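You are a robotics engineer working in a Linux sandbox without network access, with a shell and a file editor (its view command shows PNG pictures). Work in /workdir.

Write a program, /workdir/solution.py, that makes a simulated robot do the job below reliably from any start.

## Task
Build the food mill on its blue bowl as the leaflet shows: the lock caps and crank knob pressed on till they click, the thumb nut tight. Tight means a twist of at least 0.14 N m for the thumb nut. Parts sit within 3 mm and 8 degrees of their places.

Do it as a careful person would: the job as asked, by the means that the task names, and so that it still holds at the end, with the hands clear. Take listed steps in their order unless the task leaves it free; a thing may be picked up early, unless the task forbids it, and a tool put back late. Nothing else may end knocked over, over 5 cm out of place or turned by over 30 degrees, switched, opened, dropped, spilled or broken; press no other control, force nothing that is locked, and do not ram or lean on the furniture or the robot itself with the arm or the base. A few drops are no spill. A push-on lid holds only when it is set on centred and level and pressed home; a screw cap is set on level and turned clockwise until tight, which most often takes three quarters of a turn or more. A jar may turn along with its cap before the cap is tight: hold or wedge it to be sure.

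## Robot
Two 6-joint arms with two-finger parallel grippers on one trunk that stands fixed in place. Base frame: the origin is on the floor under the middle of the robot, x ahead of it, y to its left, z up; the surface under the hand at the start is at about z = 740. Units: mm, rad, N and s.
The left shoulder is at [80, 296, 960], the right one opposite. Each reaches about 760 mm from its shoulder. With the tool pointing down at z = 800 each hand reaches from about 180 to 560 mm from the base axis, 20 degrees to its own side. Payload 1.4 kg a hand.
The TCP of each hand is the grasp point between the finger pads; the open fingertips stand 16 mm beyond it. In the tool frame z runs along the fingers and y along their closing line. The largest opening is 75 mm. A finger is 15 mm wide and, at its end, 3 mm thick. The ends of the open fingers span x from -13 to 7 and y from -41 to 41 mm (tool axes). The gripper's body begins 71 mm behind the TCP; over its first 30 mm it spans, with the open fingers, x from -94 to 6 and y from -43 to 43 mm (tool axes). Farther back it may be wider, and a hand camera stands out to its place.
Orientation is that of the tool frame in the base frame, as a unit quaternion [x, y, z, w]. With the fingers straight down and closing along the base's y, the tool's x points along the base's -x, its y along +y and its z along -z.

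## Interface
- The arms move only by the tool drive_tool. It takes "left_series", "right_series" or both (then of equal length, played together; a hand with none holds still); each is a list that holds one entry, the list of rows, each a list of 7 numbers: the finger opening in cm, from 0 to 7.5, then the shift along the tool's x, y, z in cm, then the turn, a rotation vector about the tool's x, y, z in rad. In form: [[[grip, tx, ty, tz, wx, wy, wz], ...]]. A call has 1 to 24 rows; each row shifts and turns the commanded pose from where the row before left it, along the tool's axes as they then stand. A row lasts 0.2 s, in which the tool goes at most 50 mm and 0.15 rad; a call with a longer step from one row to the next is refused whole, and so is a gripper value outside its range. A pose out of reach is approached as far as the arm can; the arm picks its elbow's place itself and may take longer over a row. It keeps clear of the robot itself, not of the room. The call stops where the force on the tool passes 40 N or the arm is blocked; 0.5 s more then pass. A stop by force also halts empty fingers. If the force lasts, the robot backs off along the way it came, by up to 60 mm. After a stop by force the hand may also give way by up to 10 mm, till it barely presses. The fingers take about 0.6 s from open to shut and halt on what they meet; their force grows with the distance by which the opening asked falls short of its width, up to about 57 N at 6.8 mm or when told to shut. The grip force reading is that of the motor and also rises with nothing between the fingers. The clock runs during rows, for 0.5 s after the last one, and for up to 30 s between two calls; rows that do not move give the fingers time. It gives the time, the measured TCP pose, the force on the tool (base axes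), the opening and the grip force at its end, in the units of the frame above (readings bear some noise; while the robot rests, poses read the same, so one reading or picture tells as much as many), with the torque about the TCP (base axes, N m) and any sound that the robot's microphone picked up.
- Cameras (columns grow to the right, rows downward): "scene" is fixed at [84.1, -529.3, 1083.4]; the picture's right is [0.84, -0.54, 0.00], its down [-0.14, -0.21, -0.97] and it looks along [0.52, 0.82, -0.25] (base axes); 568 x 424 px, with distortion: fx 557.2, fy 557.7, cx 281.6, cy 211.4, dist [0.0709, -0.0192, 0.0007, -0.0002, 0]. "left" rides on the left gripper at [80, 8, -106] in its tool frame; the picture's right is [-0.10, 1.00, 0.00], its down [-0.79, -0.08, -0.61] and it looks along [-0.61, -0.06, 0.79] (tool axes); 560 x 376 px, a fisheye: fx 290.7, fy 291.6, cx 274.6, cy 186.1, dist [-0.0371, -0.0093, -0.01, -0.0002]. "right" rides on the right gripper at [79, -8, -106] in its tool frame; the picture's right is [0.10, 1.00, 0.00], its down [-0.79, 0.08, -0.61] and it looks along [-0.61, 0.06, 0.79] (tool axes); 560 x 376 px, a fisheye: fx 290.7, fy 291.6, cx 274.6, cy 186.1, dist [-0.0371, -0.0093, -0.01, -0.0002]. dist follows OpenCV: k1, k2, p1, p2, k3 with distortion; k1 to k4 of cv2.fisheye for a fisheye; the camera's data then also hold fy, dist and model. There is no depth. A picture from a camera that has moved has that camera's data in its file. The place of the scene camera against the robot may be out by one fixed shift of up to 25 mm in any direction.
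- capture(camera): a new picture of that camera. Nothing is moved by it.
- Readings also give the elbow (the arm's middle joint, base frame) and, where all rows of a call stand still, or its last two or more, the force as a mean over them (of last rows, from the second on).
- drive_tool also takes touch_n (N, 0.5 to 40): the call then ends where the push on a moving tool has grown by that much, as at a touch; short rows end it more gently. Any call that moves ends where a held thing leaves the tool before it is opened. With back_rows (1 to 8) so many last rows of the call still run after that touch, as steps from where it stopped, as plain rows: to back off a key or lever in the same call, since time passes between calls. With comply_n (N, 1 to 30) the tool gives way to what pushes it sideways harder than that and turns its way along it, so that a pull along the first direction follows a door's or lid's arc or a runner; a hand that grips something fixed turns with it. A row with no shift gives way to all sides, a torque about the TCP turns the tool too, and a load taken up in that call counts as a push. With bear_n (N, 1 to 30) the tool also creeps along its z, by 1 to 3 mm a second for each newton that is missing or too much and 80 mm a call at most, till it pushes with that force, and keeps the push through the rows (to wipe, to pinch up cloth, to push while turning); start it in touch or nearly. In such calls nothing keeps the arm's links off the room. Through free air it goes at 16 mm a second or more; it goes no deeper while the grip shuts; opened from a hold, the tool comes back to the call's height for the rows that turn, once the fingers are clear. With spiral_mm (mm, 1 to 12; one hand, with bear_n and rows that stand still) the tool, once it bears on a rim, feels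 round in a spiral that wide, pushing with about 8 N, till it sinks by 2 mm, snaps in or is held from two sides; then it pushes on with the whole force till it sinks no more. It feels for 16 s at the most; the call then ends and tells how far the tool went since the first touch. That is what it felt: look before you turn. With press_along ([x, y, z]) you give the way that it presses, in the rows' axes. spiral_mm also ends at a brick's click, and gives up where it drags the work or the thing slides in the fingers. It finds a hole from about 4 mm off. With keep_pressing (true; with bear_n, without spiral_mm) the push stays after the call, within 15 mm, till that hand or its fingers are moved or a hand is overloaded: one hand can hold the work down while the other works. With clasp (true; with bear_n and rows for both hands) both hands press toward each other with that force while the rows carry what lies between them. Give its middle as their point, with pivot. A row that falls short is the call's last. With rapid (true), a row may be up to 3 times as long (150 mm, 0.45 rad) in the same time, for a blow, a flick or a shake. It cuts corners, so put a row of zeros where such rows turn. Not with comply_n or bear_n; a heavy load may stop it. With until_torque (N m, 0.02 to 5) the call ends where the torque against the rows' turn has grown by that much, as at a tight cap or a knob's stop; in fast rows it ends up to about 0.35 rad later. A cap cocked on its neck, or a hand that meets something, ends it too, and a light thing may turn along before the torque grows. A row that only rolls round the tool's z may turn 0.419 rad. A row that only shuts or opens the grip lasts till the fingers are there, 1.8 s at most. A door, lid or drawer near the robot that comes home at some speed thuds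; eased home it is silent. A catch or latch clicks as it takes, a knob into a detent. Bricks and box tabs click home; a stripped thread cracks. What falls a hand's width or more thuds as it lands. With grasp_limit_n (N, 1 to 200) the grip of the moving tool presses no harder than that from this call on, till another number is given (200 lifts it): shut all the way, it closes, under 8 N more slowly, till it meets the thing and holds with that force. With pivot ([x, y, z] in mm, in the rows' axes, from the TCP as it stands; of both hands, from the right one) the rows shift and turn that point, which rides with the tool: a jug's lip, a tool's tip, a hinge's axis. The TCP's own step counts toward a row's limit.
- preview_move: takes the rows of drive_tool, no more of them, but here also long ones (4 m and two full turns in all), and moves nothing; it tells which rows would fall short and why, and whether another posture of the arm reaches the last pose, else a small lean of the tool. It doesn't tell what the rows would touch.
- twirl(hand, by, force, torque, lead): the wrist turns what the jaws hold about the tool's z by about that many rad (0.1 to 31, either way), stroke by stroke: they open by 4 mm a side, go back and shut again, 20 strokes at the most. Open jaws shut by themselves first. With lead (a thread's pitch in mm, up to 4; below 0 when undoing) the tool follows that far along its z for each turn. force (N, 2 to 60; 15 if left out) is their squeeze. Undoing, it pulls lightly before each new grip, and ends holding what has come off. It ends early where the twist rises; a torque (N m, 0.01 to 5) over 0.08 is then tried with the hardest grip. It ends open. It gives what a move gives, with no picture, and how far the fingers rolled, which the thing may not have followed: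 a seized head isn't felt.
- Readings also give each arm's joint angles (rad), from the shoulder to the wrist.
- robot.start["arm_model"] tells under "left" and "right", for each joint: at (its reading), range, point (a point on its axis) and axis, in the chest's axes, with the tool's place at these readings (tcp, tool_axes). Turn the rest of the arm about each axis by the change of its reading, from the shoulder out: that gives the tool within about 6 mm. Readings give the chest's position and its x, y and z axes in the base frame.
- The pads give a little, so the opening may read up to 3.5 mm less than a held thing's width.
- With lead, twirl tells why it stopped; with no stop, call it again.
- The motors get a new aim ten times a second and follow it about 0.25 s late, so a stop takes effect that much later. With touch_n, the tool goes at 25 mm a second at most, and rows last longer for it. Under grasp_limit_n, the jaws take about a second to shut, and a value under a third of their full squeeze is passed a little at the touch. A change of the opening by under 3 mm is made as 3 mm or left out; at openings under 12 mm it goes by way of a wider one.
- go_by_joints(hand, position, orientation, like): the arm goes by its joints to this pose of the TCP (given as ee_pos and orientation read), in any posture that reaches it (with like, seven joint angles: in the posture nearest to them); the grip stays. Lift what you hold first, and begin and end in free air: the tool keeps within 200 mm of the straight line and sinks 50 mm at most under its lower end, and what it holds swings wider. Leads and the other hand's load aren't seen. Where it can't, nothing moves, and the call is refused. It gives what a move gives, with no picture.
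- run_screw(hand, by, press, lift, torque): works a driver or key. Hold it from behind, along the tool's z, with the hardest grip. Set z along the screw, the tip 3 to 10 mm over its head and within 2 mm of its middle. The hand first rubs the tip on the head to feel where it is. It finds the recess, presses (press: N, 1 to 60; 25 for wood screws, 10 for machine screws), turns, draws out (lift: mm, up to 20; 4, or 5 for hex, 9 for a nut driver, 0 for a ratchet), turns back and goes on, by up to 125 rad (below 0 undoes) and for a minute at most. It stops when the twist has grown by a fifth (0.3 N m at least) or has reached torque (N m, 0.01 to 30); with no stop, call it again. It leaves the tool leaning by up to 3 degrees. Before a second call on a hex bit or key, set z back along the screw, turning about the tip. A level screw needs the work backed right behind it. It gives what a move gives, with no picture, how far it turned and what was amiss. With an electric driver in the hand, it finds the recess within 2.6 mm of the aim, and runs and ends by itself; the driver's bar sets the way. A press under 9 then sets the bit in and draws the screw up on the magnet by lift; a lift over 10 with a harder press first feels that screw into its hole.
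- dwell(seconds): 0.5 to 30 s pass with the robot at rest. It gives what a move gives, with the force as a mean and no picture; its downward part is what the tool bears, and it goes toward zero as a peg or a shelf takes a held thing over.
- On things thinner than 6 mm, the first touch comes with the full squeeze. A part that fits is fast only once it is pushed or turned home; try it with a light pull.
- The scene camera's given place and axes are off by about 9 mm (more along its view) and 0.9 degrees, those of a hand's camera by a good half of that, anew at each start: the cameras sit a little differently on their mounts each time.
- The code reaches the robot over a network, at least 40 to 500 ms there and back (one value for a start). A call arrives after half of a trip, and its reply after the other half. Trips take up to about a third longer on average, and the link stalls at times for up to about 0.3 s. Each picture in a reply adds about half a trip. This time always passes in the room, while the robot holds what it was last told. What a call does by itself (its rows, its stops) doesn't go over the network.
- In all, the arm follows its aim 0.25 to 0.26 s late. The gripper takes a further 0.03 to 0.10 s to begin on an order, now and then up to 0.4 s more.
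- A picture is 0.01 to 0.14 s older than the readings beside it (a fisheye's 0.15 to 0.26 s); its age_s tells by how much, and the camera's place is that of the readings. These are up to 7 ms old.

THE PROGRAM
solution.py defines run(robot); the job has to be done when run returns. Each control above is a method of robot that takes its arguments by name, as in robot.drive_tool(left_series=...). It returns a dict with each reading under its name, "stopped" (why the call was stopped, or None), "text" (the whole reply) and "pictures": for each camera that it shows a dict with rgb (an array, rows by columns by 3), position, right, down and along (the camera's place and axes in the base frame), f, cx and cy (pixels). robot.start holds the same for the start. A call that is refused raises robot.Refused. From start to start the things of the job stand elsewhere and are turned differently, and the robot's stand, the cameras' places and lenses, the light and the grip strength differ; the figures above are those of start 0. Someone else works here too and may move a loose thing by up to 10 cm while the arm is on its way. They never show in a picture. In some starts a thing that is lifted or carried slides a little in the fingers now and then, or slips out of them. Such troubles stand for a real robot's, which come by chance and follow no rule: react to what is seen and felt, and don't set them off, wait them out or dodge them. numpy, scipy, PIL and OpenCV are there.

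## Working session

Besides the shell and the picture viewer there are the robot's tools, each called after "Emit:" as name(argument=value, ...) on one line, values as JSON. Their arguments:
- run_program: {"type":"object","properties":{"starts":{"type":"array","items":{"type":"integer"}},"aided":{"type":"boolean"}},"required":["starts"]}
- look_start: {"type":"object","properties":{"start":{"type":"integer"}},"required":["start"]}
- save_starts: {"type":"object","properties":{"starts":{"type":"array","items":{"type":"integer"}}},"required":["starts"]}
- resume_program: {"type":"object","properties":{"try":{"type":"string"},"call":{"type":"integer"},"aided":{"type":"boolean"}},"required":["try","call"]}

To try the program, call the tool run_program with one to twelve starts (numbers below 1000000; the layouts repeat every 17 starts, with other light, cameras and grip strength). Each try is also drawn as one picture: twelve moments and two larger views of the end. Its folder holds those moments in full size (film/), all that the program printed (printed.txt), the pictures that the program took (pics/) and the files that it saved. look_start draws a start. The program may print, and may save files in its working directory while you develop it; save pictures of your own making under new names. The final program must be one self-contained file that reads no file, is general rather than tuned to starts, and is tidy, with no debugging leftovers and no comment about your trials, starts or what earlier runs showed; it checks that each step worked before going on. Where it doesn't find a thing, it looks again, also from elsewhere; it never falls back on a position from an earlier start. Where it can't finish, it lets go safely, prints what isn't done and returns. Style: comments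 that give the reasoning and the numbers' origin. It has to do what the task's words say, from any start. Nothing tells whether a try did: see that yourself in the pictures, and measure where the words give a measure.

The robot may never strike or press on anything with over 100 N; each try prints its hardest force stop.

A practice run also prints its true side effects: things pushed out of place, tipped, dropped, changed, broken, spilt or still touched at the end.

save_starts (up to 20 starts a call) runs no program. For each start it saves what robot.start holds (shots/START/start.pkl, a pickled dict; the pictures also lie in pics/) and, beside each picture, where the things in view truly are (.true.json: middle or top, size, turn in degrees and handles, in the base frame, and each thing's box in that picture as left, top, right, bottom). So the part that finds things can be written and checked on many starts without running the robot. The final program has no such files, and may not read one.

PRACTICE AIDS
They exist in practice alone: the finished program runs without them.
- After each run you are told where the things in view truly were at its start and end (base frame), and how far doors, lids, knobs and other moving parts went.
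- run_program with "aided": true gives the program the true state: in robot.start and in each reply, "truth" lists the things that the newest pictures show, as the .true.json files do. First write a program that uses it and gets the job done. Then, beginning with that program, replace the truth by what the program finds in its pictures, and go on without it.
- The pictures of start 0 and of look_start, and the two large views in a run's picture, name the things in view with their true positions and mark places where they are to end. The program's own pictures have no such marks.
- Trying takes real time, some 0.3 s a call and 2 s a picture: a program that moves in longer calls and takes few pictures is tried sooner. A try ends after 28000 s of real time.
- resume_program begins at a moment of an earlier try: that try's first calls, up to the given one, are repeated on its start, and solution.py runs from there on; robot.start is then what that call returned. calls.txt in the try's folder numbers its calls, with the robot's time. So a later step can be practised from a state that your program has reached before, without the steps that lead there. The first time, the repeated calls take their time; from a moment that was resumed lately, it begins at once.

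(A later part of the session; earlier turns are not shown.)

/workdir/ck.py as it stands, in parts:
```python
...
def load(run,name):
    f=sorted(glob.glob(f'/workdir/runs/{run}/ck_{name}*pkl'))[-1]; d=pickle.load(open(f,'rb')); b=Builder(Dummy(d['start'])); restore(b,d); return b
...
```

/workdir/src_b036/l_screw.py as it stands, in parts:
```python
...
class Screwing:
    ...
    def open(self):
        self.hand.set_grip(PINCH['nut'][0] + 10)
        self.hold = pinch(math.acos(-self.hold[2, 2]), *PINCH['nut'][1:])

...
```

Emit:
run_program(starts=[106,107,108,109,110,111,112,113,114,115,116,117], aided=true)

```text
start 106: the program ran to its end; ended at 606 s after 413 calls; force stops 0; side effects: none; picture: runs/044_start106/film.png
truly, at the start (base frame, mm): mill bowl middle [561.0, 208.0, 771.0], turned -68.0 degrees; mill hopper middle [624.0, 386.0, 786.0], turned -79.0 degrees; sieve disc middle [636.0, -104.0, 754.0], turned 42.0 degrees; mill rotor middle [495.0, -54.0, 790.0], turned -135.0 degrees; rotor spring middle [502.0, 317.0, 750.0], turned 2.0 degrees; spring collar middle [494.0, 79.0, 745.0], turned -9.0 degrees; mill bridge middle [404.0, -101.0, 745.0], turned 137.0 degrees; mill crank middle [410.0, 323.0, 753.0], turned -44.0 degrees; lock cap middle [415.0, 51.0, 748.0], turned -160.0 degrees; lock cap middle [558.0, -2.0, 748.0], turned -54.0 degrees; thumb nut middle [465.0, 137.0, 751.0], turned -6.0 degrees; crank knob middle [512.0, 28.0, 751.0], turned 144.0 degrees; red tin lid middle [394.0, -235.0, 746.0], turned -91.0 degrees; annatto tin middle [479.0, -237.0, 764.0], turned -91.0 degrees; orange tin lid middle [393.0, -315.0, 746.0], turned -91.0 degrees; thyme tin middle [478.0, -317.0, 764.0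], turned -91.0 degrees
truly, at the end (base frame, mm): mill bowl middle [561.0, 208.0, 771.0], turned -68.0 degrees; mill hopper middle [561.0, 207.0, 830.0], turned -161.0 degrees; sieve disc middle [649.0, -96.0, 754.0], turned 42.0 degrees; mill rotor middle [495.0, -54.0, 790.0], turned -135.0 degrees; rotor spring middle [502.0, 317.0, 750.0], turned 2.0 degrees; spring collar middle [494.0, 79.0, 745.0], turned -9.0 degrees; mill bridge middle [404.0, -101.0, 745.0], turned 137.0 degrees; mill crank middle [410.0, 323.0, 753.0], turned -44.0 degrees; lock cap middle [415.0, 51.0, 748.0], turned -160.0 degrees; lock cap middle [558.0, -2.0, 748.0], turned -54.0 degrees; thumb nut middle [465.0, 137.0, 751.0], turned -6.0 degrees; crank knob middle [512.0, 28.0, 751.0], turned 144.0 degrees; green tin lid middle [392.0, -395.0, 746.0], turned -91.0 degrees; orange tin lid middle [393.0, -315.0, 746.0], turned -91.0 degrees; chili tin middle [477.0, -397.0, 764.0], turned -91.0 degrees; thyme tin middle [478.0, -317.0, 764.0], turned -91.0 degrees
Setback: no clear way for the right arm.
Setback: no clear way for the right arm.
Setback: no clear way for the right arm.
Setback: no clear way for the right arm.
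Not put on: disc, rotor, spring, collar, bridge, cap, cap, crank, nut, knob.

start 107: the program ran to its end; ended at 1831 s after 1519 calls; force stops 0; side effects: none; picture: runs/044_start107/film.png
truly, at the start (base frame, mm): mill bowl middle [539.0, 165.0, 771.0], turned -91.0 degrees; mill hopper middle [480.0, 399.0, 786.0], turned -154.0 degrees; sieve disc middle [656.0, -142.0, 754.0], turned 159.0 degrees; mill rotor middle [609.0, 1.0, 790.0], turned -47.0 degrees; rotor spring middle [398.0, 203.0, 750.0], turned 82.0 degrees; spring collar middle [324.0, 353.0, 745.0], turned 41.0 degrees; mill bridge middle [451.0, -49.0, 745.0], turned -106.0 degrees; mill crank middle [350.0, 283.0, 753.0], turned 42.0 degrees; lock cap middle [364.0, 111.0, 748.0], turned -169.0 degrees; lock cap middle [348.0, -31.0, 748.0], turned -107.0 degrees; thumb nut middle [357.0, -118.0, 751.0], turned -101.0 degrees; crank knob middle [334.0, 78.0, 751.0], turned 106.0 degrees; red tin lid middle [359.0, -271.0, 746.0], turned -91.0 degrees; annatto tin middle [444.0, -272.0, 764.0], turned -91.0 degrees; orange tin lid middle [358.0, -351.0, 746.0], turned -91.0 degrees; thyme tin middle [443.0, -352.0, 764.0], turned -91.0 degrees
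truly, at the end (base frame, mm): mill bowl middle [539.0, 165.0, 771.0], turned -92.0 degrees; mill hopper middle [539.0, 165.0, 830.0], turned 160.0 degrees; sieve disc middle [540.0, 166.0, 801.0], turned -146.0 degrees; mill rotor middle [540.0, 167.0, 840.0], turned 159.0 degrees; rotor spring middle [540.0, 166.0, 834.0], turned -70.0 degrees; spring collar middle [540.0, 166.0, 849.0], turned -147.0 degrees; mill bridge middle [540.0, 166.0, 860.0], turned -20.0 degrees; mill crank middle [522.0, 151.0, 881.0], turned -141.0 degrees; lock cap middle [471.0, 191.0, 873.0], turned 170.0 degrees; lock cap middle [608.0, 140.0, 873.0], turned -81.0 degrees; thumb nut middle [540.0, 167.0, 890.0], turned 155.0 degrees; crank knob middle [503.0, 136.0, 890.0], turned -174.0 degrees; green tin lid middle [356.0, -431.0, 746.0], turned -91.0 degrees; orange tin lid middle [358.0, -351.0, 746.0], turned -91.0 degrees; chili tin middle [441.0, -432.0, 764.0], turned -91.0 degrees; thyme tin middle [443.0, -352.0, 764.0], turned -91.0 degrees
Setback: the right arm was stopped: stopped in row 4 (right hand): the held thing left the tool; the commanded pose is now the measured one.
Setback: the knob sits 1.7 mm high and leans by 7 degrees.
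The food mill is built.

start 108: the program ran to its end; ended at 1580 s after 1523 calls; force stops 0; side effects: none; picture: runs/044_start108/film.png
truly, at the start (base frame, mm): mill bowl middle [533.0, 149.0, 771.0], turned -98.0 degrees; mill hopper middle [609.0, 393.0, 786.0], turned 26.0 degrees; sieve disc middle [615.0, -153.0, 754.0], turned 49.0 degrees; mill rotor middle [632.0, -22.0, 790.0], turned -49.0 degrees; rotor spring middle [451.0, 306.0, 750.0], turned 145.0 degrees; spring collar middle [372.0, 106.0, 745.0], turned -70.0 degrees; mill bridge middle [461.0, -33.0, 745.0], turned -93.0 degrees; mill crank middle [381.0, 242.0, 753.0], turned 179.0 degrees; lock cap middle [486.0, -138.0, 748.0], turned 135.0 degrees; lock cap middle [516.0, -162.0, 748.0], turned -57.0 degrees; thumb nut middle [490.0, -200.0, 751.0], turned -153.0 degrees; crank knob middle [372.0, 38.0, 751.0], turned -60.0 degrees; red tin lid middle [359.0, -271.0, 746.0], turned -91.0 degrees; annatto tin middle [444.0, -272.0, 764.0], turned -91.0 degrees; orange tin lid middle [358.0, -351.0, 746.0], turned -91.0 degrees; thyme tin middle [443.0, -352.0, 764.0], turned -91.0 degrees
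truly, at the end (base frame, mm): mill bowl middle [535.0, 149.0, 771.0], turned -100.0 degrees; mill hopper middle [534.0, 149.0, 830.0], turned -4.0 degrees; sieve disc middle [535.0, 149.0, 801.0], turned 97.0 degrees; mill rotor middle [536.0, 149.0, 840.0], turned 41.0 degrees; rotor spring middle [535.0, 148.0, 834.0], turned -144.0 degrees; spring collar middle [535.0, 148.0, 849.0], turned 30.0 degrees; mill bridge middle [535.0, 149.0, 860.0], turned 176.0 degrees; mill crank middle [519.0, 132.0, 881.0], turned -136.0 degrees; lock cap middle [607.0, 145.0, 873.0], turned 164.0 degrees; lock cap middle [461.0, 154.0, 873.0], turned -31.0 degrees; thumb nut middle [536.0, 149.0, 890.0], turned -28.0 degrees; crank knob middle [501.0, 115.0, 890.0], turned -178.0 degrees; green tin lid middle [356.0, -431.0, 746.0], turned -91.0 degrees; orange tin lid middle [358.0, -351.0, 746.0], turned -91.0 degrees; chili tin middle [441.0, -432.0, 764.0], turned -91.0 degrees; thyme tin middle [443.0, -352.0, 764.0], turned -91.0 degrees
The food mill is built.

start 109: the program ran to its end; ended at 1775 s after 1535 calls; force stops 1, the hardest at 40 N; side effects: none; picture: runs/044_start109/film.png
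truly, at the start (base frame, mm): mill bowl middle [488.0, 225.0, 771.0], turned -104.0 degrees; mill hopper middle [546.0, 453.0, 786.0], turned 45.0 degrees; sieve disc middle [574.0, -86.0, 754.0], turned 67.0 degrees; mill rotor middle [528.0, 81.0, 790.0], turned -51.0 degrees; rotor spring middle [313.0, 345.0, 750.0], turned -172.0 degrees; spring collar middle [399.0, 399.0, 745.0], turned -108.0 degrees; mill bridge middle [410.0, 3.0, 745.0], turned -101.0 degrees; mill crank middle [420.0, 349.0, 753.0], turned 55.0 degrees; lock cap middle [477.0, -100.0, 748.0], turned 41.0 degrees; lock cap middle [262.0, 109.0, 748.0], turned 75.0 degrees; thumb nut middle [345.0, 111.0, 751.0], turned 18.0 degrees; crank knob middle [390.0, 483.0, 751.0], turned -162.0 degrees; red tin lid middle [288.0, -200.0, 746.0], turned -91.0 degrees; annatto tin middle [373.0, -201.0, 764.0], turned -91.0 degrees; orange tin lid middle [287.0, -280.0, 746.0], turned -91.0 degrees; thyme tin middle [372.0, -281.0, 764.0], turned -91.0 degrees
truly, at the end (base frame, mm): mill bowl middle [489.0, 226.0, 771.0], turned -105.0 degrees; mill hopper middle [488.0, 227.0, 830.0], turned -1.0 degrees; sieve disc middle [488.0, 228.0, 801.0], turned 129.0 degrees; mill rotor middle [489.0, 229.0, 840.0], turned 161.0 degrees; rotor spring middle [489.0, 228.0, 834.0], turned -10.0 degrees; spring collar middle [489.0, 229.0, 849.0], turned 68.0 degrees; mill bridge middle [488.0, 228.0, 860.0], turned -1.0 degrees; mill crank middle [470.0, 214.0, 881.0], turned -142.0 degrees; lock cap middle [415.0, 229.0, 873.0], turned 68.0 degrees; lock cap middle [561.0, 226.0, 873.0], turned 126.0 degrees; thumb nut middle [489.0, 229.0, 890.0], turned -111.0 degrees; crank knob middle [451.0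, 198.0, 890.0], turned 155.0 degrees; chili tin middle [371.0, -361.0, 764.0], turned -91.0 degrees; green tin lid middle [286.0, -360.0, 746.0], turned -91.0 degrees; thyme tin middle [372.0, -281.0, 764.0], turned -91.0 degrees; orange tin lid middle [287.0, -280.0, 746.0], turned -91.0 degrees
Setback: the right arm was stopped: stopped in row 4 (right hand): the held thing left the tool; the commanded pose is now the measured one.
Setback: the disc is not where it was seen.
The food mill is built.

start 110: the program ran to its end; ended at 1664 s after 1401 calls; force stops 0; side effects: none; picture: runs/044_start110/film.png
truly, at the start (base frame, mm): mill bowl middle [514.0, 116.0, 771.0], turned -92.0 degrees; mill hopper middle [561.0, 349.0, 786.0], turned -138.0 degrees; sieve disc middle [570.0, -169.0, 754.0], turned 142.0 degrees; mill rotor middle [564.0, -33.0, 790.0], turned -40.0 degrees; rotor spring middle [423.0, -223.0, 750.0], turned 115.0 degrees; spring collar middle [301.0, -192.0, 745.0], turned 59.0 degrees; mill bridge middle [399.0, -77.0, 745.0], turned 37.0 degrees; mill crank middle [345.0, 335.0, 753.0], turned -126.0 degrees; lock cap middle [474.0, 242.0, 748.0], turned -11.0 degrees; lock cap middle [305.0, 142.0, 748.0], turned -88.0 degrees; thumb nut middle [343.0, 16.0, 751.0], turned 59.0 degrees; crank knob middle [387.0, 216.0, 751.0], turned -70.0 degrees; green tin lid middle [321.0, -466.0, 746.0], turned -91.0 degrees; orange tin lid middle [322.0, -386.0, 746.0], turned -91.0 degrees; chili tin middle [406.0, -467.0, 764.0], turned -91.0 degrees; thyme tin middle [407.0, -387.0, 764.0], turned -91.0 degrees
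truly, at the end (base frame, mm): mill bowl middle [515.0, 116.0, 771.0], turned -93.0 degrees; mill hopper middle [514.0, 115.0, 830.0], turned 171.0 degrees; sieve disc middle [515.0, 114.0, 801.0], turned -147.0 degrees; mill rotor middle [515.0, 115.0, 840.0], turned 35.0 degrees; rotor spring middle [515.0, 115.0, 834.0], turned -138.0 degrees; spring collar middle [515.0, 115.0, 849.0], turned 174.0 degrees; mill bridge middle [515.0, 115.0, 860.0], turned -9.0 degrees; mill crank middle [497.0, 99.0, 881.0], turned -141.0 degrees; lock cap middle [586.0, 104.0, 873.0], turned -34.0 degrees; lock cap middle [442.0, 126.0, 873.0], turned -71.0 degrees; thumb nut middle [515.0, 115.0, 890.0], turned 161.0 degrees; crank knob middle [478.0, 84.0, 890.0], turned 142.0 degrees; orange tin lid middle [322.0, -386.0, 746.0], turned -91.0 degrees; green tin lid middle [321.0, -466.0, 746.0], turned -91.0 degrees; thyme tin middle [407.0, -387.0, 764.0], turned -91.0 degrees; chili tin middle [406.0, -467.0, 764.0], turned -91.0 degrees
The food mill is built.

start 111: the program ran to its end; ended at 1310 s after 1161 calls; force stops 3, the hardest at 59 N; side effects: none; picture: runs/044_start111/film.png
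truly, at the start (base frame, mm): mill bowl middle [490.0, 76.0, 771.0], turned -91.0 degrees; mill hopper middle [518.0, 280.0, 786.0], turned -79.0 degrees; sieve disc middle [587.0, -210.0, 754.0], turned 17.0 degrees; mill rotor middle [350.0, -18.0, 790.0], turned 109.0 degrees; rotor spring middle [518.0, -112.0, 750.0], turned 147.0 degrees; spring collar middle [265.0, 171.0, 745.0], turned 112.0 degrees; mill bridge middle [334.0, -214.0, 745.0], turned 8.0 degrees; mill crank middle [355.0, 346.0, 753.0], turned -139.0 degrees; lock cap middle [338.0, 244.0, 748.0], turned 1.0 degrees; lock cap middle [394.0, -130.0, 748.0], turned -56.0 degrees; thumb nut middle [239.0, -22.0, 751.0], turned 36.0 degrees; crank knob middle [296.0, 93.0, 751.0], turned -89.0 degrees; annatto tin middle [373.0, -343.0, 764.0], turned -91.0 degrees; red tin lid middle [288.0, -341.0, 746.0], turned -91.0 degrees; thyme tin middle [372.0, -423.0, 764.0], turned -91.0 degrees; orange tin lid middle [287.0, -421.0, 746.0], turned -91.0 degrees
truly, at the end (base frame, mm): mill bowl middle [490.0, 75.0, 771.0], turned -91.0 degrees; mill hopper middle [489.0, 75.0, 830.0], turned -44.0 degrees; sieve disc middle [488.0, 75.0, 801.0], turned 61.0 degrees; mill rotor middle [488.0, 74.0, 840.0], turned 137.0 degrees; mill bridge middle [489.0, 75.0, 860.0], turned -44.0 degrees; mill crank middle [465.0, 67.0, 879.0], turned -163.0 degrees; lock cap middle [437.0, 126.0, 873.0], turned -14.0 degrees; lock cap middle [541.0, 24.0, 873.0], turned -26.0 degrees; thumb nut middle [244.0, -23.0, 751.0], turned 49.0 degrees; crank knob middle [296.0, 93.0, 751.0], turned -89.0 degrees; thyme tin middle [372.0, -423.0, 764.0], turned -91.0 degrees; orange tin lid middle [287.0, -421.0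, 746.0], turned -91.0 degrees; annatto tin middle [373.0, -343.0, 764.0], turned -91.0 degrees; red tin lid middle [288.0, -341.0, 746.0], turned -91.0 degrees; chili tin middle [371.0, -503.0, 764.0], turned -91.0 degrees; green tin lid middle [286.0, -501.0, 746.0], turned -91.0 degrees
Setback: the left arm was stopped: stopped in row 11 (left hand): the held thing left the tool; the commanded pose is now the measured one.
Setback: the left arm was stopped: stopped in row 4 (left hand): the held thing left the tool; the commanded pose is now the measured one.
Setback: the right arm was stopped: stopped in row 5 (right hand): the force on the tool passed its limit at 56 N (the readings are from after the stop) (hand on the robot's body); the commanded pose is now the measured one.
Setback: the right arm was stopped: stopped in row 6 (right hand): the force on the tool passed its limit at 54 N (the readings are from after the stop) (hand on the robot's body); the commanded pose is now the measured one.
Setback: the right arm was stopped: stopped in row 6 (right hand): the force on the tool passed its limit at 59 N (the readings are from after the stop) (hand on the robot's body); the commanded pose is now the measured one.
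Not put on: nut, knob.

start 112: the program ran to its end; ended at 1457 s after 1436 calls; force stops 0; side effects: none; picture: runs/044_start112/film.png
truly, at the start (base frame, mm): mill bowl middle [464.0, 70.0, 771.0], turned -103.0 degrees; mill hopper middle [518.0, 302.0, 786.0], turned -120.0 degrees; sieve disc middle [607.0, -200.0, 754.0], turned -70.0 degrees; mill rotor middle [528.0, -111.0, 790.0], turned -60.0 degrees; rotor spring middle [421.0, -125.0, 750.0], turned -20.0 degrees; spring collar middle [285.0, 304.0, 745.0], turned 160.0 degrees; mill bridge middle [356.0, -190.0, 745.0], turned -28.0 degrees; mill crank middle [343.0, 289.0, 753.0], turned -139.0 degrees; lock cap middle [302.0, 202.0, 748.0], turned 140.0 degrees; lock cap middle [308.0, 29.0, 748.0], turned 40.0 degrees; thumb nut middle [267.0, 1.0, 751.0], turned -179.0 degrees; crank knob middle [358.0, 225.0, 751.0], turned 55.0 degrees; red tin lid middle [288.0, -341.0, 746.0], turned -91.0 degrees; annatto tin middle [373.0, -343.0, 764.0], turned -91.0 degrees; orange tin lid middle [287.0, -421.0, 746.0], turned -91.0 degrees; thyme tin middle [372.0, -423.0, 764.0], turned -91.0 degrees
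truly, at the end (base frame, mm): mill bowl middle [464.0, 70.0, 771.0], turned -104.0 degrees; mill hopper middle [465.0, 70.0, 830.0], turned 152.0 degrees; sieve disc middle [466.0, 69.0, 801.0], turned -47.0 degrees; mill rotor middle [465.0, 69.0, 840.0], turned -99.0 degrees; rotor spring middle [466.0, 69.0, 834.0], turned -47.0 degrees; mill bridge middle [466.0, 69.0, 860.0], turned -28.0 degrees; mill crank middle [469.0, 92.0, 881.0], turned 80.0 degrees; lock cap middle [530.0, 36.0, 873.0], turned 149.0 degrees; lock cap middle [401.0, 104.0, 873.0], turned 54.0 degrees; thumb nut middle [465.0, 69.0, 890.0], turned -179.0 degrees; crank knob middle [473.0, 117.0, 890.0], turned 152.0 degrees; thyme tin middle [372.0, -423.0, 764.0], turned -91.0 degrees; orange tin lid middle [287.0, -421.0, 746.0], turned -91.0 degrees; annatto tin middle [373.0, -343.0, 764.0], turned -91.0 degrees; red tin lid middle [288.0, -341.0, 746.0], turned -91.0 degrees; chili tin middle [371.0, -503.0, 764.0], turned -91.0 degrees
Setback: the left arm was stopped: stopped in row 4 (left hand): the held thing left the tool; the commanded pose is now the measured one.
The food mill is built.

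start 113: the program ran to its end; ended at 1580 s after 1486 calls; force stops 0; side effects: none; picture: runs/044_start113/film.png
truly, at the start (base frame, mm): mill bowl middle [538.0, 151.0, 771.0], turned -89.0 degrees; mill hopper middle [585.0, 353.0, 786.0], turned -72.0 degrees; sieve disc middle [640.0, -144.0, 754.0], turned -39.0 degrees; mill rotor middle [603.0, 1.0, 790.0], turned -54.0 degrees; rotor spring middle [452.0, 257.0, 750.0], turned -30.0 degrees; spring collar middle [327.0, 281.0, 745.0], turned -25.0 degrees; mill bridge middle [474.0, -70.0, 745.0], turned 26.0 degrees; mill crank middle [415.0, 304.0, 753.0], turned 59.0 degrees; lock cap middle [389.0, 241.0, 748.0], turned -160.0 degrees; lock cap middle [322.0, 121.0, 748.0], turned -25.0 degrees; thumb nut middle [397.0, 115.0, 751.0], turned 94.0 degrees; crank knob middle [337.0, 66.0, 751.0], turned -65.0 degrees; red tin lid middle [359.0, -271.0, 746.0], turned -91.0 degrees; annatto tin middle [444.0, -272.0, 764.0], turned -91.0 degrees; orange tin lid middle [358.0, -351.0, 746.0], turned -91.0 degrees; thyme tin middle [443.0, -352.0, 764.0], turned -91.0 degrees
truly, at the end (base frame, mm): mill bowl middle [538.0, 150.0, 771.0], turned -90.0 degrees; mill hopper middle [539.0, 149.0, 830.0], turned -32.0 degrees; sieve disc middle [540.0, 149.0, 801.0], turned 3.0 degrees; mill rotor middle [540.0, 150.0, 840.0], turned 160.0 degrees; mill bridge middle [540.0, 149.0, 860.0], turned -32.0 degrees; mill crank middle [521.0, 135.0, 881.0], turned -140.0 degrees; lock cap middle [601.0, 110.0, 873.0], turned -164.0 degrees; lock cap middle [477.0, 188.0, 873.0], turned -9.0 degrees; thumb nut middle [540.0, 150.0, 890.0], turned -22.0 degrees; crank knob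 middle [502.0, 119.0, 890.0], turned -108.0 degrees; green tin lid middle [356.0, -431.0, 746.0], turned -91.0 degrees; orange tin lid middle [358.0, -351.0, 746.0], turned -91.0 degrees; chili tin middle [441.0, -432.0, 764.0], turned -91.0 degrees; thyme tin middle [443.0, -352.0, 764.0], turned -91.0 degrees; red tin lid middle [359.0, -271.0, 746.0], turned -91.0 degrees; annatto tin middle [444.0, -272.0, 764.0], turned -91.0 degrees
The food mill is built.

start 114: the program ran to its end; ended at 1587 s after 1497 calls; force stops 0; side effects: none; picture: runs/044_start114/film.png
truly, at the start (base frame, mm): mill bowl middle [560.0, 146.0, 771.0], turned -91.0 degrees; mill hopper middle [549.0, 383.0, 786.0], turned -131.0 degrees; sieve disc middle [656.0, -167.0, 754.0], turned -37.0 degrees; mill rotor middle [376.0, 51.0, 790.0], turned 71.0 degrees; rotor spring middle [466.0, 242.0, 750.0], turned 162.0 degrees; spring collar middle [435.0, 287.0, 745.0], turned -84.0 degrees; mill bridge middle [513.0, -104.0, 745.0], turned -141.0 degrees; mill crank middle [346.0, 402.0, 753.0], turned -108.0 degrees; lock cap middle [412.0, 214.0, 748.0], turned -113.0 degrees; lock cap middle [588.0, 1.0, 748.0], turned -108.0 degrees; thumb nut middle [522.0, 18.0, 751.0], turned 35.0 degrees; crank knob middle [346.0, 324.0, 751.0], turned -122.0 degrees; red tin lid middle [359.0, -271.0, 746.0], turned -91.0 degrees; annatto tin middle [444.0, -272.0, 764.0], turned -91.0 degrees; orange tin lid middle [358.0, -351.0, 746.0], turned -91.0 degrees; thyme tin middle [443.0, -352.0, 764.0], turned -91.0 degrees
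truly, at the end (base frame, mm): mill bowl middle [562.0, 148.0, 771.0], turned -93.0 degrees; mill hopper middle [561.0, 148.0, 830.0], turned 177.0 degrees; sieve disc middle [561.0, 149.0, 801.0], turned 15.0 degrees; mill rotor middle [560.0, 150.0, 840.0], turned 52.0 degrees; rotor spring middle [561.0, 150.0, 834.0], turned 91.0 degrees; spring collar middle [560.0, 150.0, 849.0], turned -136.0 degrees; mill bridge middle [561.0, 149.0, 860.0], turned 177.0 degrees; mill crank middle [552.0, 172.0, 881.0], turned 111.0 degrees; lock cap middle [634.0, 145.0, 873.0], turned -86.0 degrees; lock cap middle [488.0, 152.0, 873.0], turned -100.0 degrees; thumb nut middle [560.0, 150.0, 890.0], turned 21.0 degrees; crank knob middle [543.0, 195.0, 890.0], turned 174.0 degrees; green tin lid middle [356.0, -431.0, 746.0], turned -91.0 degrees; orange tin lid middle [358.0, -351.0, 746.0], turned -91.0 degrees; chili tin middle [441.0, -432.0, 764.0], turned -91.0 degrees; thyme tin middle [443.0, -352.0, 764.0], turned -91.0 degrees
Setback: the disc is not where it was seen.
The food mill is built.

start 115: the program ran to its end; ended at 1516 s after 1492 calls; force stops 0; side effects: none; picture: runs/044_start115/film.png
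truly, at the start (base frame, mm): mill bowl middle [552.0, 141.0, 771.0], turned -104.0 degrees; mill hopper middle [590.0, 355.0, 786.0], turned -76.0 degrees; sieve disc middle [639.0, -139.0, 754.0], turned 37.0 degrees; mill rotor middle [593.0, -14.0, 790.0], turned -54.0 degrees; rotor spring middle [351.0, -168.0, 750.0], turned 94.0 degrees; spring collar middle [332.0, 415.0, 745.0], turned 42.0 degrees; mill bridge middle [478.0, -90.0, 745.0], turned -169.0 degrees; mill crank middle [403.0, 421.0, 753.0], turned 160.0 degrees; lock cap middle [366.0, 293.0, 748.0], turned 57.0 degrees; lock cap middle [386.0, 73.0, 748.0], turned 105.0 degrees; thumb nut middle [404.0, 211.0, 751.0], turned 48.0 degrees; crank knob middle [349.0, 107.0, 751.0], turned 68.0 degrees; red tin lid middle [359.0, -271.0, 746.0], turned -91.0 degrees; annatto tin middle [444.0, -272.0, 764.0], turned -91.0 degrees; orange tin lid middle [358.0, -351.0, 746.0], turned -91.0 degrees; thyme tin middle [443.0, -352.0, 764.0], turned -91.0 degrees
truly, at the end (base frame, mm): mill bowl middle [555.0, 141.0, 771.0], turned -105.0 degrees; mill hopper middle [555.0, 142.0, 830.0], turned -30.0 degrees; sieve disc middle [556.0, 143.0, 801.0], turned 91.0 degrees; mill rotor middle [555.0, 143.0, 840.0], turned 45.0 degrees; mill bridge middle [555.0, 143.0, 860.0], turned 150.0 degrees; mill crank middle [538.0, 127.0, 881.0], turned -138.0 degrees; lock cap middle [618.0, 105.0, 873.0], turned 40.0 degrees; lock cap middle [492.0, 179.0, 873.0], turned 123.0 degrees; thumb nut middle [555.0, 143.0, 890.0], turned 144.0 degrees; crank knob middle [519.0, 110.0, 890.0], turned 157.0 degrees; green tin lid middle [356.0, -431.0, 746.0], turned -91.0 degrees; orange tin lid middle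 [358.0, -351.0, 746.0], turned -91.0 degrees; chili tin middle [441.0, -432.0, 764.0], turned -91.0 degrees; thyme tin middle [443.0, -352.0, 764.0], turned -91.0 degrees; red tin lid middle [359.0, -271.0, 746.0], turned -91.0 degrees; annatto tin middle [444.0, -272.0, 764.0], turned -91.0 degrees
The food mill is built.

start 116: the program ran to its end; ended at 1860 s after 1445 calls; force stops 0; side effects: none; picture: runs/044_start116/film.png
truly, at the start (base frame, mm): mill bowl middle [514.0, 123.0, 771.0], turned -111.0 degrees; mill hopper middle [554.0, 319.0, 786.0], turned -75.0 degrees; sieve disc middle [642.0, -178.0, 754.0], turned 57.0 degrees; mill rotor middle [539.0, -51.0, 790.0], turned -51.0 degrees; rotor spring middle [385.0, 60.0, 750.0], turned -27.0 degrees; spring collar middle [295.0, 62.0, 745.0], turned -55.0 degrees; mill bridge middle [415.0, -156.0, 745.0], turned 93.0 degrees; mill crank middle [350.0, 153.0, 753.0], turned -4.0 degrees; lock cap middle [433.0, -44.0, 748.0], turned 73.0 degrees; lock cap middle [463.0, -251.0, 748.0], turned -43.0 degrees; thumb nut middle [440.0, 237.0, 751.0], turned -65.0 degrees; crank knob middle [299.0, 276.0, 751.0], turned 119.0 degrees; red tin lid middle [324.0, -306.0, 746.0], turned -91.0 degrees; annatto tin middle [409.0, -307.0, 764.0], turned -91.0 degrees; orange tin lid middle [322.0, -386.0, 746.0], turned -91.0 degrees; thyme tin middle [407.0, -387.0, 764.0], turned -91.0 degrees
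truly, at the end (base frame, mm): mill bowl middle [516.0, 122.0, 771.0], turned -111.0 degrees; mill hopper middle [515.0, 123.0, 830.0], turned -44.0 degrees; sieve disc middle [516.0, 123.0, 801.0], turned 137.0 degrees; mill rotor middle [517.0, 123.0, 840.0], turned -149.0 degrees; rotor spring middle [517.0, 122.0, 834.0], turned -145.0 degrees; spring collar middle [517.0, 123.0, 849.0], turned -145.0 degrees; mill bridge middle [516.0, 123.0, 860.0], turned 136.0 degrees; mill crank middle [496.0, 111.0, 881.0], turned -151.0 degrees; lock cap middle [567.0, 71.0, 873.0], turned 79.0 degrees; lock cap middle [463.0, 174.0, 873.0], turned 49.0 degrees; thumb nut middle [517.0, 123.0, 890.0], turned -163.0 degrees; crank knob middle [474.0, 99.0, 890.0], turned 148.0 degrees; orange tin lid middle [322.0, -386.0, 746.0], turned -91.0 degrees; green tin lid middle [321.0, -466.0, 746.0], turned -91.0 degrees; thyme tin middle [407.0, -387.0, 764.0], turned -91.0 degrees; chili tin middle [406.0, -467.0, 764.0], turned -91.0 degrees
The food mill is built.

start 117: the program ran to its end; ended at 1602 s after 1357 calls; force stops 0; side effects: none; picture: runs/044_start117/film.png
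truly, at the start (base frame, mm): mill bowl middle [481.0, 92.0, 771.0], turned -96.0 degrees; mill hopper middle [573.0, 341.0, 786.0], turned 44.0 degrees; sieve disc middle [317.0, -215.0, 754.0], turned 116.0 degrees; mill rotor middle [550.0, -85.0, 790.0], turned -43.0 degrees; rotor spring middle [387.0, -29.0, 750.0], turned 116.0 degrees; spring collar middle [296.0, 334.0, 745.0], turned -30.0 degrees; mill bridge middle [485.0, -134.0, 745.0], turned -35.0 degrees; mill crank middle [399.0, 300.0, 753.0], turned 122.0 degrees; lock cap middle [290.0, 17.0, 748.0], turned 168.0 degrees; lock cap middle [284.0, 124.0, 748.0], turned 7.0 degrees; thumb nut middle [244.0, -103.0, 751.0], turned 38.0 degrees; crank knob middle [331.0, -71.0, 751.0], turned -13.0 degrees; annatto tin middle [373.0, -343.0, 764.0], turned -91.0 degrees; red tin lid middle [288.0, -341.0, 746.0], turned -91.0 degrees; thyme tin middle [372.0, -423.0, 764.0], turned -91.0 degrees; orange tin lid middle [287.0, -421.0, 746.0], turned -91.0 degrees
truly, at the end (base frame, mm): mill bowl middle [481.0, 92.0, 771.0], turned -97.0 degrees; mill hopper middle [480.0, 91.0, 830.0], turned -13.0 degrees; sieve disc middle [480.0, 90.0, 801.0], turned 146.0 degrees; mill rotor middle [480.0, 90.0, 840.0], turned -90.0 degrees; rotor spring middle [479.0, 90.0, 834.0], turned 88.0 degrees; spring collar middle [479.0, 90.0, 849.0], turned 178.0 degrees; mill bridge middle [480.0, 90.0, 860.0], turned -13.0 degrees; mill crank middle [480.0, 114.0, 881.0], turned 88.0 degrees; lock cap middle [409.0, 108.0, 873.0], turned -163.0 degrees; lock cap middle [551.0, 75.0, 873.0], turned 23.0 degrees; thumb nut middle [480.0, 90.0, 890.0], turned 47.0 degrees; crank knob middle [481.0, 138.0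, 890.0], turned 165.0 degrees; thyme tin middle [372.0, -423.0, 764.0], turned -91.0 degrees; orange tin lid middle [287.0, -421.0, 746.0], turned -91.0 degrees; annatto tin middle [373.0, -343.0, 764.0], turned -91.0 degrees; red tin lid middle [288.0, -341.0, 746.0], turned -91.0 degrees
The food mill is built.
```

```bash
cd /workdir; sed -n '/== disc/,$p' runs/044_start106/trace.txt | cut -c1-190 | head -70
```

```text
[102] == disc
[102] CHECKPOINT 2_102 call 142 cpu 20 peak 224 MB clock [207.1]
[102]  tight way left 0.74
[106]   look r hop:0.89 rot:0.83 cap:0.93 dis:0.88
[107]  pick right pitch 40 disc est [ 638.  -107.1  754. ] y0 t0.3 z739.8 true [ 636 -104  754] y42 t0 z740
[110]   look r dis:0.77
[113]   look r dis:0.70
[119]   look r dis:0.83
[119]  picked right open 10.8 slid [-2.1 -0.5  1.2 -0.2  0.6  0. ]
[119]  tight way right 0.18
[119] SETBACK no clear way for the right arm
[119] WITHDRAW left None False
[123] WITHDRAW right disc False
[128]   look r dis:0.86
[130]   look r dis:0.85
[131]   hover miss [-0.2  0.7  0.8] F [-0.42  0.08  0.78]
[135]  lower disc -> 1.5 at [ 4.6  2.2 -0.5] F [-3.96 -1.03  7.38]
[138] == disc
[138] CHECKPOINT 2_138 call 196 cpu 25 peak 225 MB clock [289.2]
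[141]   look l bow:0.84 hop:0.88
[144]   look l bow:0.84 hop:0.86 rot:0.93 cra:0.00!
[144]  mill hopper est [564.6 205.6 830.3] y19 t0.1 z784.2 true [561 207 830] y-161 t0 z784
[144] SEARCH disc
[153]  find True disc est [ 644.1 -103.5  754.3] y0 t0.1 z740.0 true [ 642 -101  754] y41 t0 z740
[154]  pick right pitch 40 disc est [ 644.1 -103.5  754.3] y0 t0.1 z740.0 true [ 642 -101  754] y41 t0 z740
[156]   look r dis:0.79
[158]   look r dis:0.73
[165]   look r dis:0.87
[165]  picked right open 10.8 slid [-0.5  0.1  1.1  0.1  0.1  0. ]
[165]  tight way right 0.30
[165] SETBACK no clear way for the right arm
[165] WITHDRAW left None False
[169] WITHDRAW right disc False
[174]   look r dis:0.83
[177]   look r dis:0.84
[181]   hover miss [ 1.   0.3 -0.2] F [-2.25 -1.08 -1.1 ]
[184]  lower disc -> 1.4 at [-0.9  0.3 -0.2] F [-4.39 -1.67  4.28]
[187] == disc
[187] CHECKPOINT 2_187 call 271 cpu 31 peak 226 MB clock [395.3]
[190]   look l bow:0.91 hop:0.87
[192]   look l bow:0.68 hop:0.85 rot:0.93 cra:0.00!
[192]  mill hopper est [564.8 205.8 830.4] y19 t0.1 z784.3 true [561 207 830] y-161 t0 z784
[192] SEARCH disc
[200]  find True disc est [ 644.5 -101.9  754.3] y0 t0.1 z740.0 true [ 642 -100  754] y41 t0 z740
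[201]  pick right pitch 40 disc est [ 644.5 -101.9  754.3] y0 t0.1 z740.0 true [ 642 -100  754] y41 t0 z740
[204]   look r dis:0.75
[207]   look r dis:0.73
[216]   look r dis:0.84
[216]  picked right open 10.8 slid [-0.9 -0.1  1.  -0.   0.1  0. ]
[216]  tight way right 0.21
[216] SETBACK no clear way for the right arm
[216] WITHDRAW left None False
[220] WITHDRAW right disc False
[225]   look r dis:0.86
[228]   look r dis:0.85
[230]   hover miss [ 0.6 -0.1 -0.9] F [-4.17 -1.69  0.04]
[233]  lower disc -> 1.8 at [3.3 1.9 0.2] F [-0.49 -0.56  5.6 ]
[236] == disc
[236] CHECKPOINT 2_236 call 341 cpu 37 peak 227 MB clock [497.6]
[239]   look l bow:0.91 hop:0.89
[241]   look l bow:0.86 hop:0.89 rot:0.95 cra:0.00!
[241]  mill hopper est [565.1 205.9 830.3] y19 t0.1 z784.2 true [561 207 830] y-161 t0 z784
[241] SEARCH disc
[250]  find True disc est [649.8 -99.  754.3] y-0 t0.1 z740.0 true [647 -97 754] y41 t0 z740
[251]  pick right pitch 40 disc est [649.8 -99.  754.3] y-0 t0.1 z740.0 true [647 -97 754] y41 t0 z740
[254]   look r dis:0.79
[257]   look r dis:0.72
[266]   look r dis:0.85
[266]  picked right open 10.8 slid [-2.3 -0.5  1.1 -0.2  0.6  0. ]
[266]  tight way right 0.24
```

```bash
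cd /workdir; sed -n '/== nut/,$p' runs/044_start111/trace.txt | cut -c1-220 | head -90
```

```text
[725] == nut
[725] CHECKPOINT 10_725 call 962 cpu 78 peak 227 MB clock [1090.0]
[729]   look r hop:0.82! bri:0.41! kno:0.86 nut:0.72
[730]  pick left pitch 22 nut est [240.3 -24.4 750.7] y-1 t0.1 z739.9 true [239 -22 751] y36 t0 z740
[733]   look l nut:0.87
[736]   look l nut:0.85
[740]   !! ['stopped in row 4 (left hand): the held thing left the tool; the commanded pose is now the measured one']
[740] SETBACK the left arm was stopped: stopped in row 4 (left hand): the held thing left the tool; the commanded pose is now the measured one
[740] WITHDRAW left nut False
[744] WITHDRAW right None False
[748] == nut
[748] CHECKPOINT 10_748 call 994 cpu 79 peak 227 MB clock [1130.2]
[751]   look l bow:0.69! hop:0.91 bri:0.79
[754]   look l bow:0.85 hop:0.91 bri:0.89
[754]  mill hopper est [490.3  72.8 830.1] y136 t0.2 z784.0 true [489  75 830] y-44 t0 z784
[757]   look l bow:0.89! hop:0.92 bri:0.80
[759]   look l bow:0.97! hop:0.90 bri:0.84
[762]   look l bow:0.88 hop:0.84 bri:0.86
[762]  crank askew -0.0 (true 0) crank -164/-163 rotor 136/137 sd 0.4 nut-rot -88
[762] SEARCH nut
[772]  find True nut est [244.7 -27.2 750.8] y-1 t0.0 z740.0 true [244 -23 751] y49 t0 z740
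[773]   !! ["stopped in row 5 (right hand): the force on the tool passed its limit at 56 N (the readings are from after the stop) (hand on the robot's body); the commanded pose is now the measured one"]
[773] SETBACK the right arm was stopped: stopped in row 5 (right hand): the force on the tool passed its limit at 56 N (the readings are from after the stop) (hand on the robot's body); the commanded pose is now the meas
[773] WITHDRAW left None False
[777] WITHDRAW right None False
[781] == nut
[781] CHECKPOINT 10_781 call 1049 cpu 84 peak 235 MB clock [1187.0]
[784]   look l bow:0.81 hop:0.91 bri:0.83
[786]   look l bow:0.88 hop:0.89 bri:0.86
[786]  mill hopper est [490.8  73.2 830.1] y136 t0.2 z784.0 true [489  75 830] y-44 t0 z784
[789]   look l bow:0.81! hop:0.87 bri:0.81
[791]   look l bow:0.90! hop:0.92 bri:0.87
[794]   look l bow:0.90! hop:0.88 bri:0.86
[794]  crank askew 0.0 (true 0) crank -163/-163 rotor 136/137 sd 0.4 nut-rot -88
[794] SEARCH nut
[804]  find True nut est [244.4 -26.9 750.8] y-5 t0.0 z740.0 true [244 -23 751] y49 t0 z740
[805]   !! ["stopped in row 6 (right hand): the force on the tool passed its limit at 54 N (the readings are from after the stop) (hand on the robot's body); the commanded pose is now the measured one"]
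[805] SETBACK the right arm was stopped: stopped in row 6 (right hand): the force on the tool passed its limit at 54 N (the readings are from after the stop) (hand on the robot's body); the commanded pose is now the meas
[805] WITHDRAW left None False
[809] WITHDRAW right None False
[813] == nut
[813] CHECKPOINT 10_813 call 1102 cpu 89 peak 236 MB clock [1245.5]
[816]   look l bow:0.77 hop:0.92 bri:0.81
[819]   look l bow:0.90 hop:0.92 bri:0.88
[819]  mill hopper est [490.9  73.1 830. ] y136 t0.2 z783.9 true [489  75 830] y-44 t0 z784
[822]   look l bow:0.75! hop:0.89 bri:0.81
[824]   look l bow:0.89! hop:0.92 bri:0.84
[827]   look l bow:0.89 hop:0.85 bri:0.90
[827]  crank askew -0.1 (true 0) crank -164/-163 rotor 136/137 sd 0.4 nut-rot -88
[827] SEARCH nut
[837]  find True nut est [244.9 -27.1 750.8] y2 t0.0 z740.0 true [244 -23 751] y49 t0 z740
[838]   !! ["stopped in row 6 (right hand): the force on the tool passed its limit at 59 N (the readings are from after the stop) (hand on the robot's body); the commanded pose is now the measured one"]
[838] SETBACK the right arm was stopped: stopped in row 6 (right hand): the force on the tool passed its limit at 59 N (the readings are from after the stop) (hand on the robot's body); the commanded pose is now the meas
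[838] WITHDRAW left None False
[842] WITHDRAW right None False
[848] CHECKPOINT end call 1161 cpu 94 peak 237 MB clock [1310.3]
```

```bash
cd /workdir; cat src/i_find.py | sed -n 256,399p; python - <<'E'
import pickle,numpy as np
L=pickle.load(open('runs/044_start111/log.pkl','rb'))['log']
for i in list(range(763,775))+[803,804,836,837]:
    n,k,r=L[i]
    print(i+1,n,[ (s[0],len(k[s][0])) for s in k if 'series' in s],k.get('camera'),'L',r.get('left_ee_pos'),'R',r.get('right_ee_pos'),r.get('right_joint angles'),r.get('right_wrist_force'))
E
```

```text
            X = np.array([[(7.6 * math.cos(a), 7.6 * math.sin(a), z) for a in bearings] for z in range(4, 13)])
            sides.append(np.median(view.sample(self.tints(view, False), view.pixel(apply(T, X)))[..., 0]))
            weights.append((1 - eye[2] ** 2) ** 2)
        return max(weights, default=0) > 0.04 and (np.average(sides, weights=weights) < -1.25) != (part.name == 'cap')

    def guesses(self, part, views, around, reach, anyhow, in_shade):
        """Poses that the colours suggest for the part, resting as usual or anyhow, with their scores."""
        return [(colour, turning(apply(pose, part.shape.middle), turn * DEG) @ pose)
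                for rest in rests(part.name)[:None if anyhow else 1]
                for colour, pose in self.suggestions(part.name, rest, views, around, reach, in_shade)
                for turn in open_turns(part.name, rest)]

    def choose(self, part, views, guesses, least_match, least_sum):
        """Takes the guess that is best by its score and its edges together; gives whether one would do."""
        before, best = self.belief.snapshot(), (least_sum, None)
        for score, pose in guesses:
            match = self.judge(part, pose, views)
            if match > least_match and match + score > best[0]:
                best = match + score, self.belief.snapshot()
            self.belief.restore(before)
        self.belief.restore(best[1] or before)
        return part.known

    def find(self, part, views, around=(0, 0), reach=FREE, anyhow=False, shades=(False, True)):
        """Looks for the part in the views; gives whether it was found. Edges and colour must agree."""
        part.known = False
        return any(self.choose(part, views, self.guesses(part, views, around, reach, anyhow, in_shade), 0.66, 1.0)
                   for in_shade in shades)

    def find_all(self, views):
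        """Looks for each missing part, the plainest first: they calibrate the views for the rest."""
        for shades in ((False,), (False, True)):
            for name in ('bowl', 'bridge', 'disc', 'hopper', 'rotor', 'nut', 'collar', 'knob', 'crank', 'cap', 'spring'):
                if name == 'hopper':
                    self.measure_table(views)
                for part in self.cell.parts:
                    if part.name == name and not part.known:
                        self.find(part, views, shades=shades)

    # ---- going to look

    def sweep(self, points, distance=310):
        """Pictures of the table about the points, each taken by the nearer arm."""
        cell, views = self.cell, []
        for x, y in points:
            hand = cell.hand_for((x, y), 70)
            try:
                # Two openings in turn show where the camera sits on the gripper.
                cell.go_see(hand, np.array([x, y, TABLE]), distance, (10 if x > 450 else -5) * DEG,
                            grip=40 if hand.grip > 60 else 75)
            except Setback:
                continue
            views.append(hand.photograph())
            cell.measure_fingers(views[-1])
        return views

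    def outskirts(self):
        y = max(self.cell.wall - 100, 300)
        return [(350, y), (500, y), (640, 330), (660, 100), (680, -120), (420, -260)]

    def survey(self):
        """Finds the table's edges, the parts, and what else stands about."""
        views = self.sweep(OVERVIEW)
        for hand in self.cell.hands:
            self.table_tints[hand] = self.table_tint([view for view in views if view.hand is hand])
        self.find_all(views)
        for points in (self.outskirts()[:2], self.outskirts()[2:]):
            if not all(part.known for part in self.cell.parts):
                views += self.sweep(points)
                self.find_all(views)
        self.cell.calibrate(views)
        self.map_clutter(views)
        # Nothing is carried about while a part may stand unseen in the way.
        for part in self.cell.parts:
            if not part.known:
                self.search(part)

    def inspect(self, part, views):
        """Adds close pictures from two sides to the views; they tell how a small part rests. The
        gripper's shadow spoils the colours there, so the edges alone decide."""
        hand, point, first = self.cell.hand_for(part.middle), part.middle, part.pose
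        for aside in (35, -35):
            self.cell.go_see(hand, point, 190, 12 * DEG, aside * DEG)
            views.append(self.cell.look(hand))
        part.known = False
        poses = [first] + [pose for _, pose in self.guesses(part, views[-2:], point[:2], 30, True, True)]
        if part.name not in ('bridge', 'crank'):
            poses += [turning(point, turn * DEG) @ shift(*point[:2], TABLE) @ rest
                      for rest in rests(part.name) for turn in open_turns(part.name, rest)]
        return self.choose(part, views[-2:], [(0, pose) for pose in poses], 0.58, 0)

    def search(self, part):
        """Looks for a part that isn't where it was: nearby first, then all over the table."""
        x, y = part.middle[:2]
        rounds = [([(x, y), (x + 60, y + 50), (x - 50, y - 50)], 270, 200)] * part.known
        views = []
        for points, distance, reach in rounds + [(OVERVIEW, 310, FREE), (self.outskirts(), 310, FREE)]:
            views += self.sweep(points, distance)
            if views and self.find(part, views, (x, y), reach, True) and (part.name not in RESTS or self.inspect(part, views)):
                part.astray = False
                return
        raise Setback(f'the {part.name} is nowhere to be seen')

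    def confirm(self, hand, part):
        """Looks at a loose part and its neighbours from close by; gives whether it is still there."""
        cell = self.cell
        cell.go_see(hand, part.middle, 230, 15 * DEG)
        near = [p for p in cell.parts if p.known and p.parent is None and p is not part and norm(p.middle - part.middle) < 170]
        self.belief.loosen(part, spreads((1.5, 1.5, 0), (0, 0, 2)), shift(*part.middle))
        view = cell.look(hand, sorted(near, key=lambda p: -p.shape.radius) + [part])
        for thing in near:
            fit = view.fits[thing]
            if fit.seen > 0.7 and fit.match < 0.35 and not any(p.parent is thing for p in cell.parts):
                before = self.belief.snapshot()
                if not self.find(thing, [view], thing.middle[:2], 130):
                    self.belief.restore(before)
        there = surely_there(part, view.fits[part])
        if there and part.name in ('hopper', 'rotor') and part.parent is None:
            self.find_turn(part, [view], part, math.pi)
        return there

    def orient(self, part):
        """Tells which end of a cap or the knob has the bore: from the front it shows as a dark spot."""
        cell = self.cell
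        nearer = cell.hand_for(part.middle)
        for hand, share in itertools.product((nearer, cell.other(nearer)), (0.7, 1.0, 0.4)):
            aside = wrap(math.atan2(part.pose[1, 2], part.pose[0, 2]) - hand.heading_to(part.middle), math.pi)
            cell.park(cell.other(hand))
            cell.go_see(hand, part.middle, 210, 25 * DEG, share * aside * slanted(part.pose))
            view = cell.look(hand, [part])
            T = view.fits[part].pose
            eye, height = inv(T)[:3, 3], part.shape.height
            end = height * (eye[2] > height / 2)
            if view.fits[part].good and view.fits[part].seen > 0.6 and abs(unit(eye - end * UP)[2]) > 0.42:
                core, face = (view.sample(view.light, view.pixel(apply(T, np.vstack(
                    [sample_circle(0, 0, end, r, 1)[0] for r in radii])))[None]).mean() for radii in ((1, 2.2), (6.3, 7.3)))
                # A bore gives up to 0.12 of the face's light, a closed end 0.35 or more.
                if (core < 0.2 * face) != (end == 0):
                    self.lay(part, part.pose @ frame(rot_x(math.pi), height * UP), 1.5, 3)
                    cell.measure(view, [part])
                return
        raise Setback(f'the ends of the {part.name} can\'t be told apart')


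764 drive_tool [('r', 16)] None L [329.0, 289.8, 930.8] R [232.4, -32.6, 884.5] [0.991, 0.51, 0.0, 1.592, 1.159, 1.573, 0.056] [0.2, -1.2, 1.0]
765 capture [] right L None R None None None
766 capture [] right L None R None None None
767 drive_tool [('r', 7)] None L [328.9, 289.8, 930.8] R [291.8, 18.3, 885.3] [0.935, 0.827, 0.0, 1.063, 1.37, 1.573, 0.058] [-1.4, -3.2, -1.6]
768 capture [] right L None R None None None
769 capture [] right L None R None None None
770 drive_tool [('r', 8)] None L [328.9, 289.8, 930.8] R [185.0, -84.0, 884.1] [1.038, 0.279, 0.0, 1.929, 1.07, 1.573, 0.051] [1.4, 2.2, 0.0]
771 capture [] right L None R None None None
772 capture [] right L None R None None None
773 drive_tool [('r', 10)] None L [328.8, 289.6, 930.7] R [189.4, -81.7, 867.5] [0.974, 0.241, 0.0, 2.028, 0.927, 1.426, -0.194] [1.2, -0.9, 5.6]
774 drive_tool [('l', 2)] None L [328.4, 290.0, 931.5] R [189.3, -82.2, 868.6] [0.972, 0.241, 0.0, 2.026, 0.932, 1.426, -0.19] [-0.5, -0.8, 0.7]
775 drive_tool [('l', 1)] None L [328.2, 290.0, 931.5] R [189.3, -82.2, 868.7] [0.972, 0.241, 0.0, 2.026, 0.932, 1.426, -0.19] [-0.6, -0.1, 0.4]
804 capture [] right L None R None None None
805 drive_tool [('r', 11)] None L [329.8, 287.5, 928.9] R [198.0, -80.3, 867.7] [0.956, 0.234, 0.0, 2.03, 0.904, 1.426, -0.237] [0.6, -1.5, 5.9]
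837 capture [] right L None R None None None
838 drive_tool [('r', 11)] None L [325.9, 290.5, 930.6] R [196.5, -83.5, 867.4] [0.956, 0.234, 0.0, 2.032, 0.915, 1.429, -0.241] [1.1, -1.2, 5.2]
```

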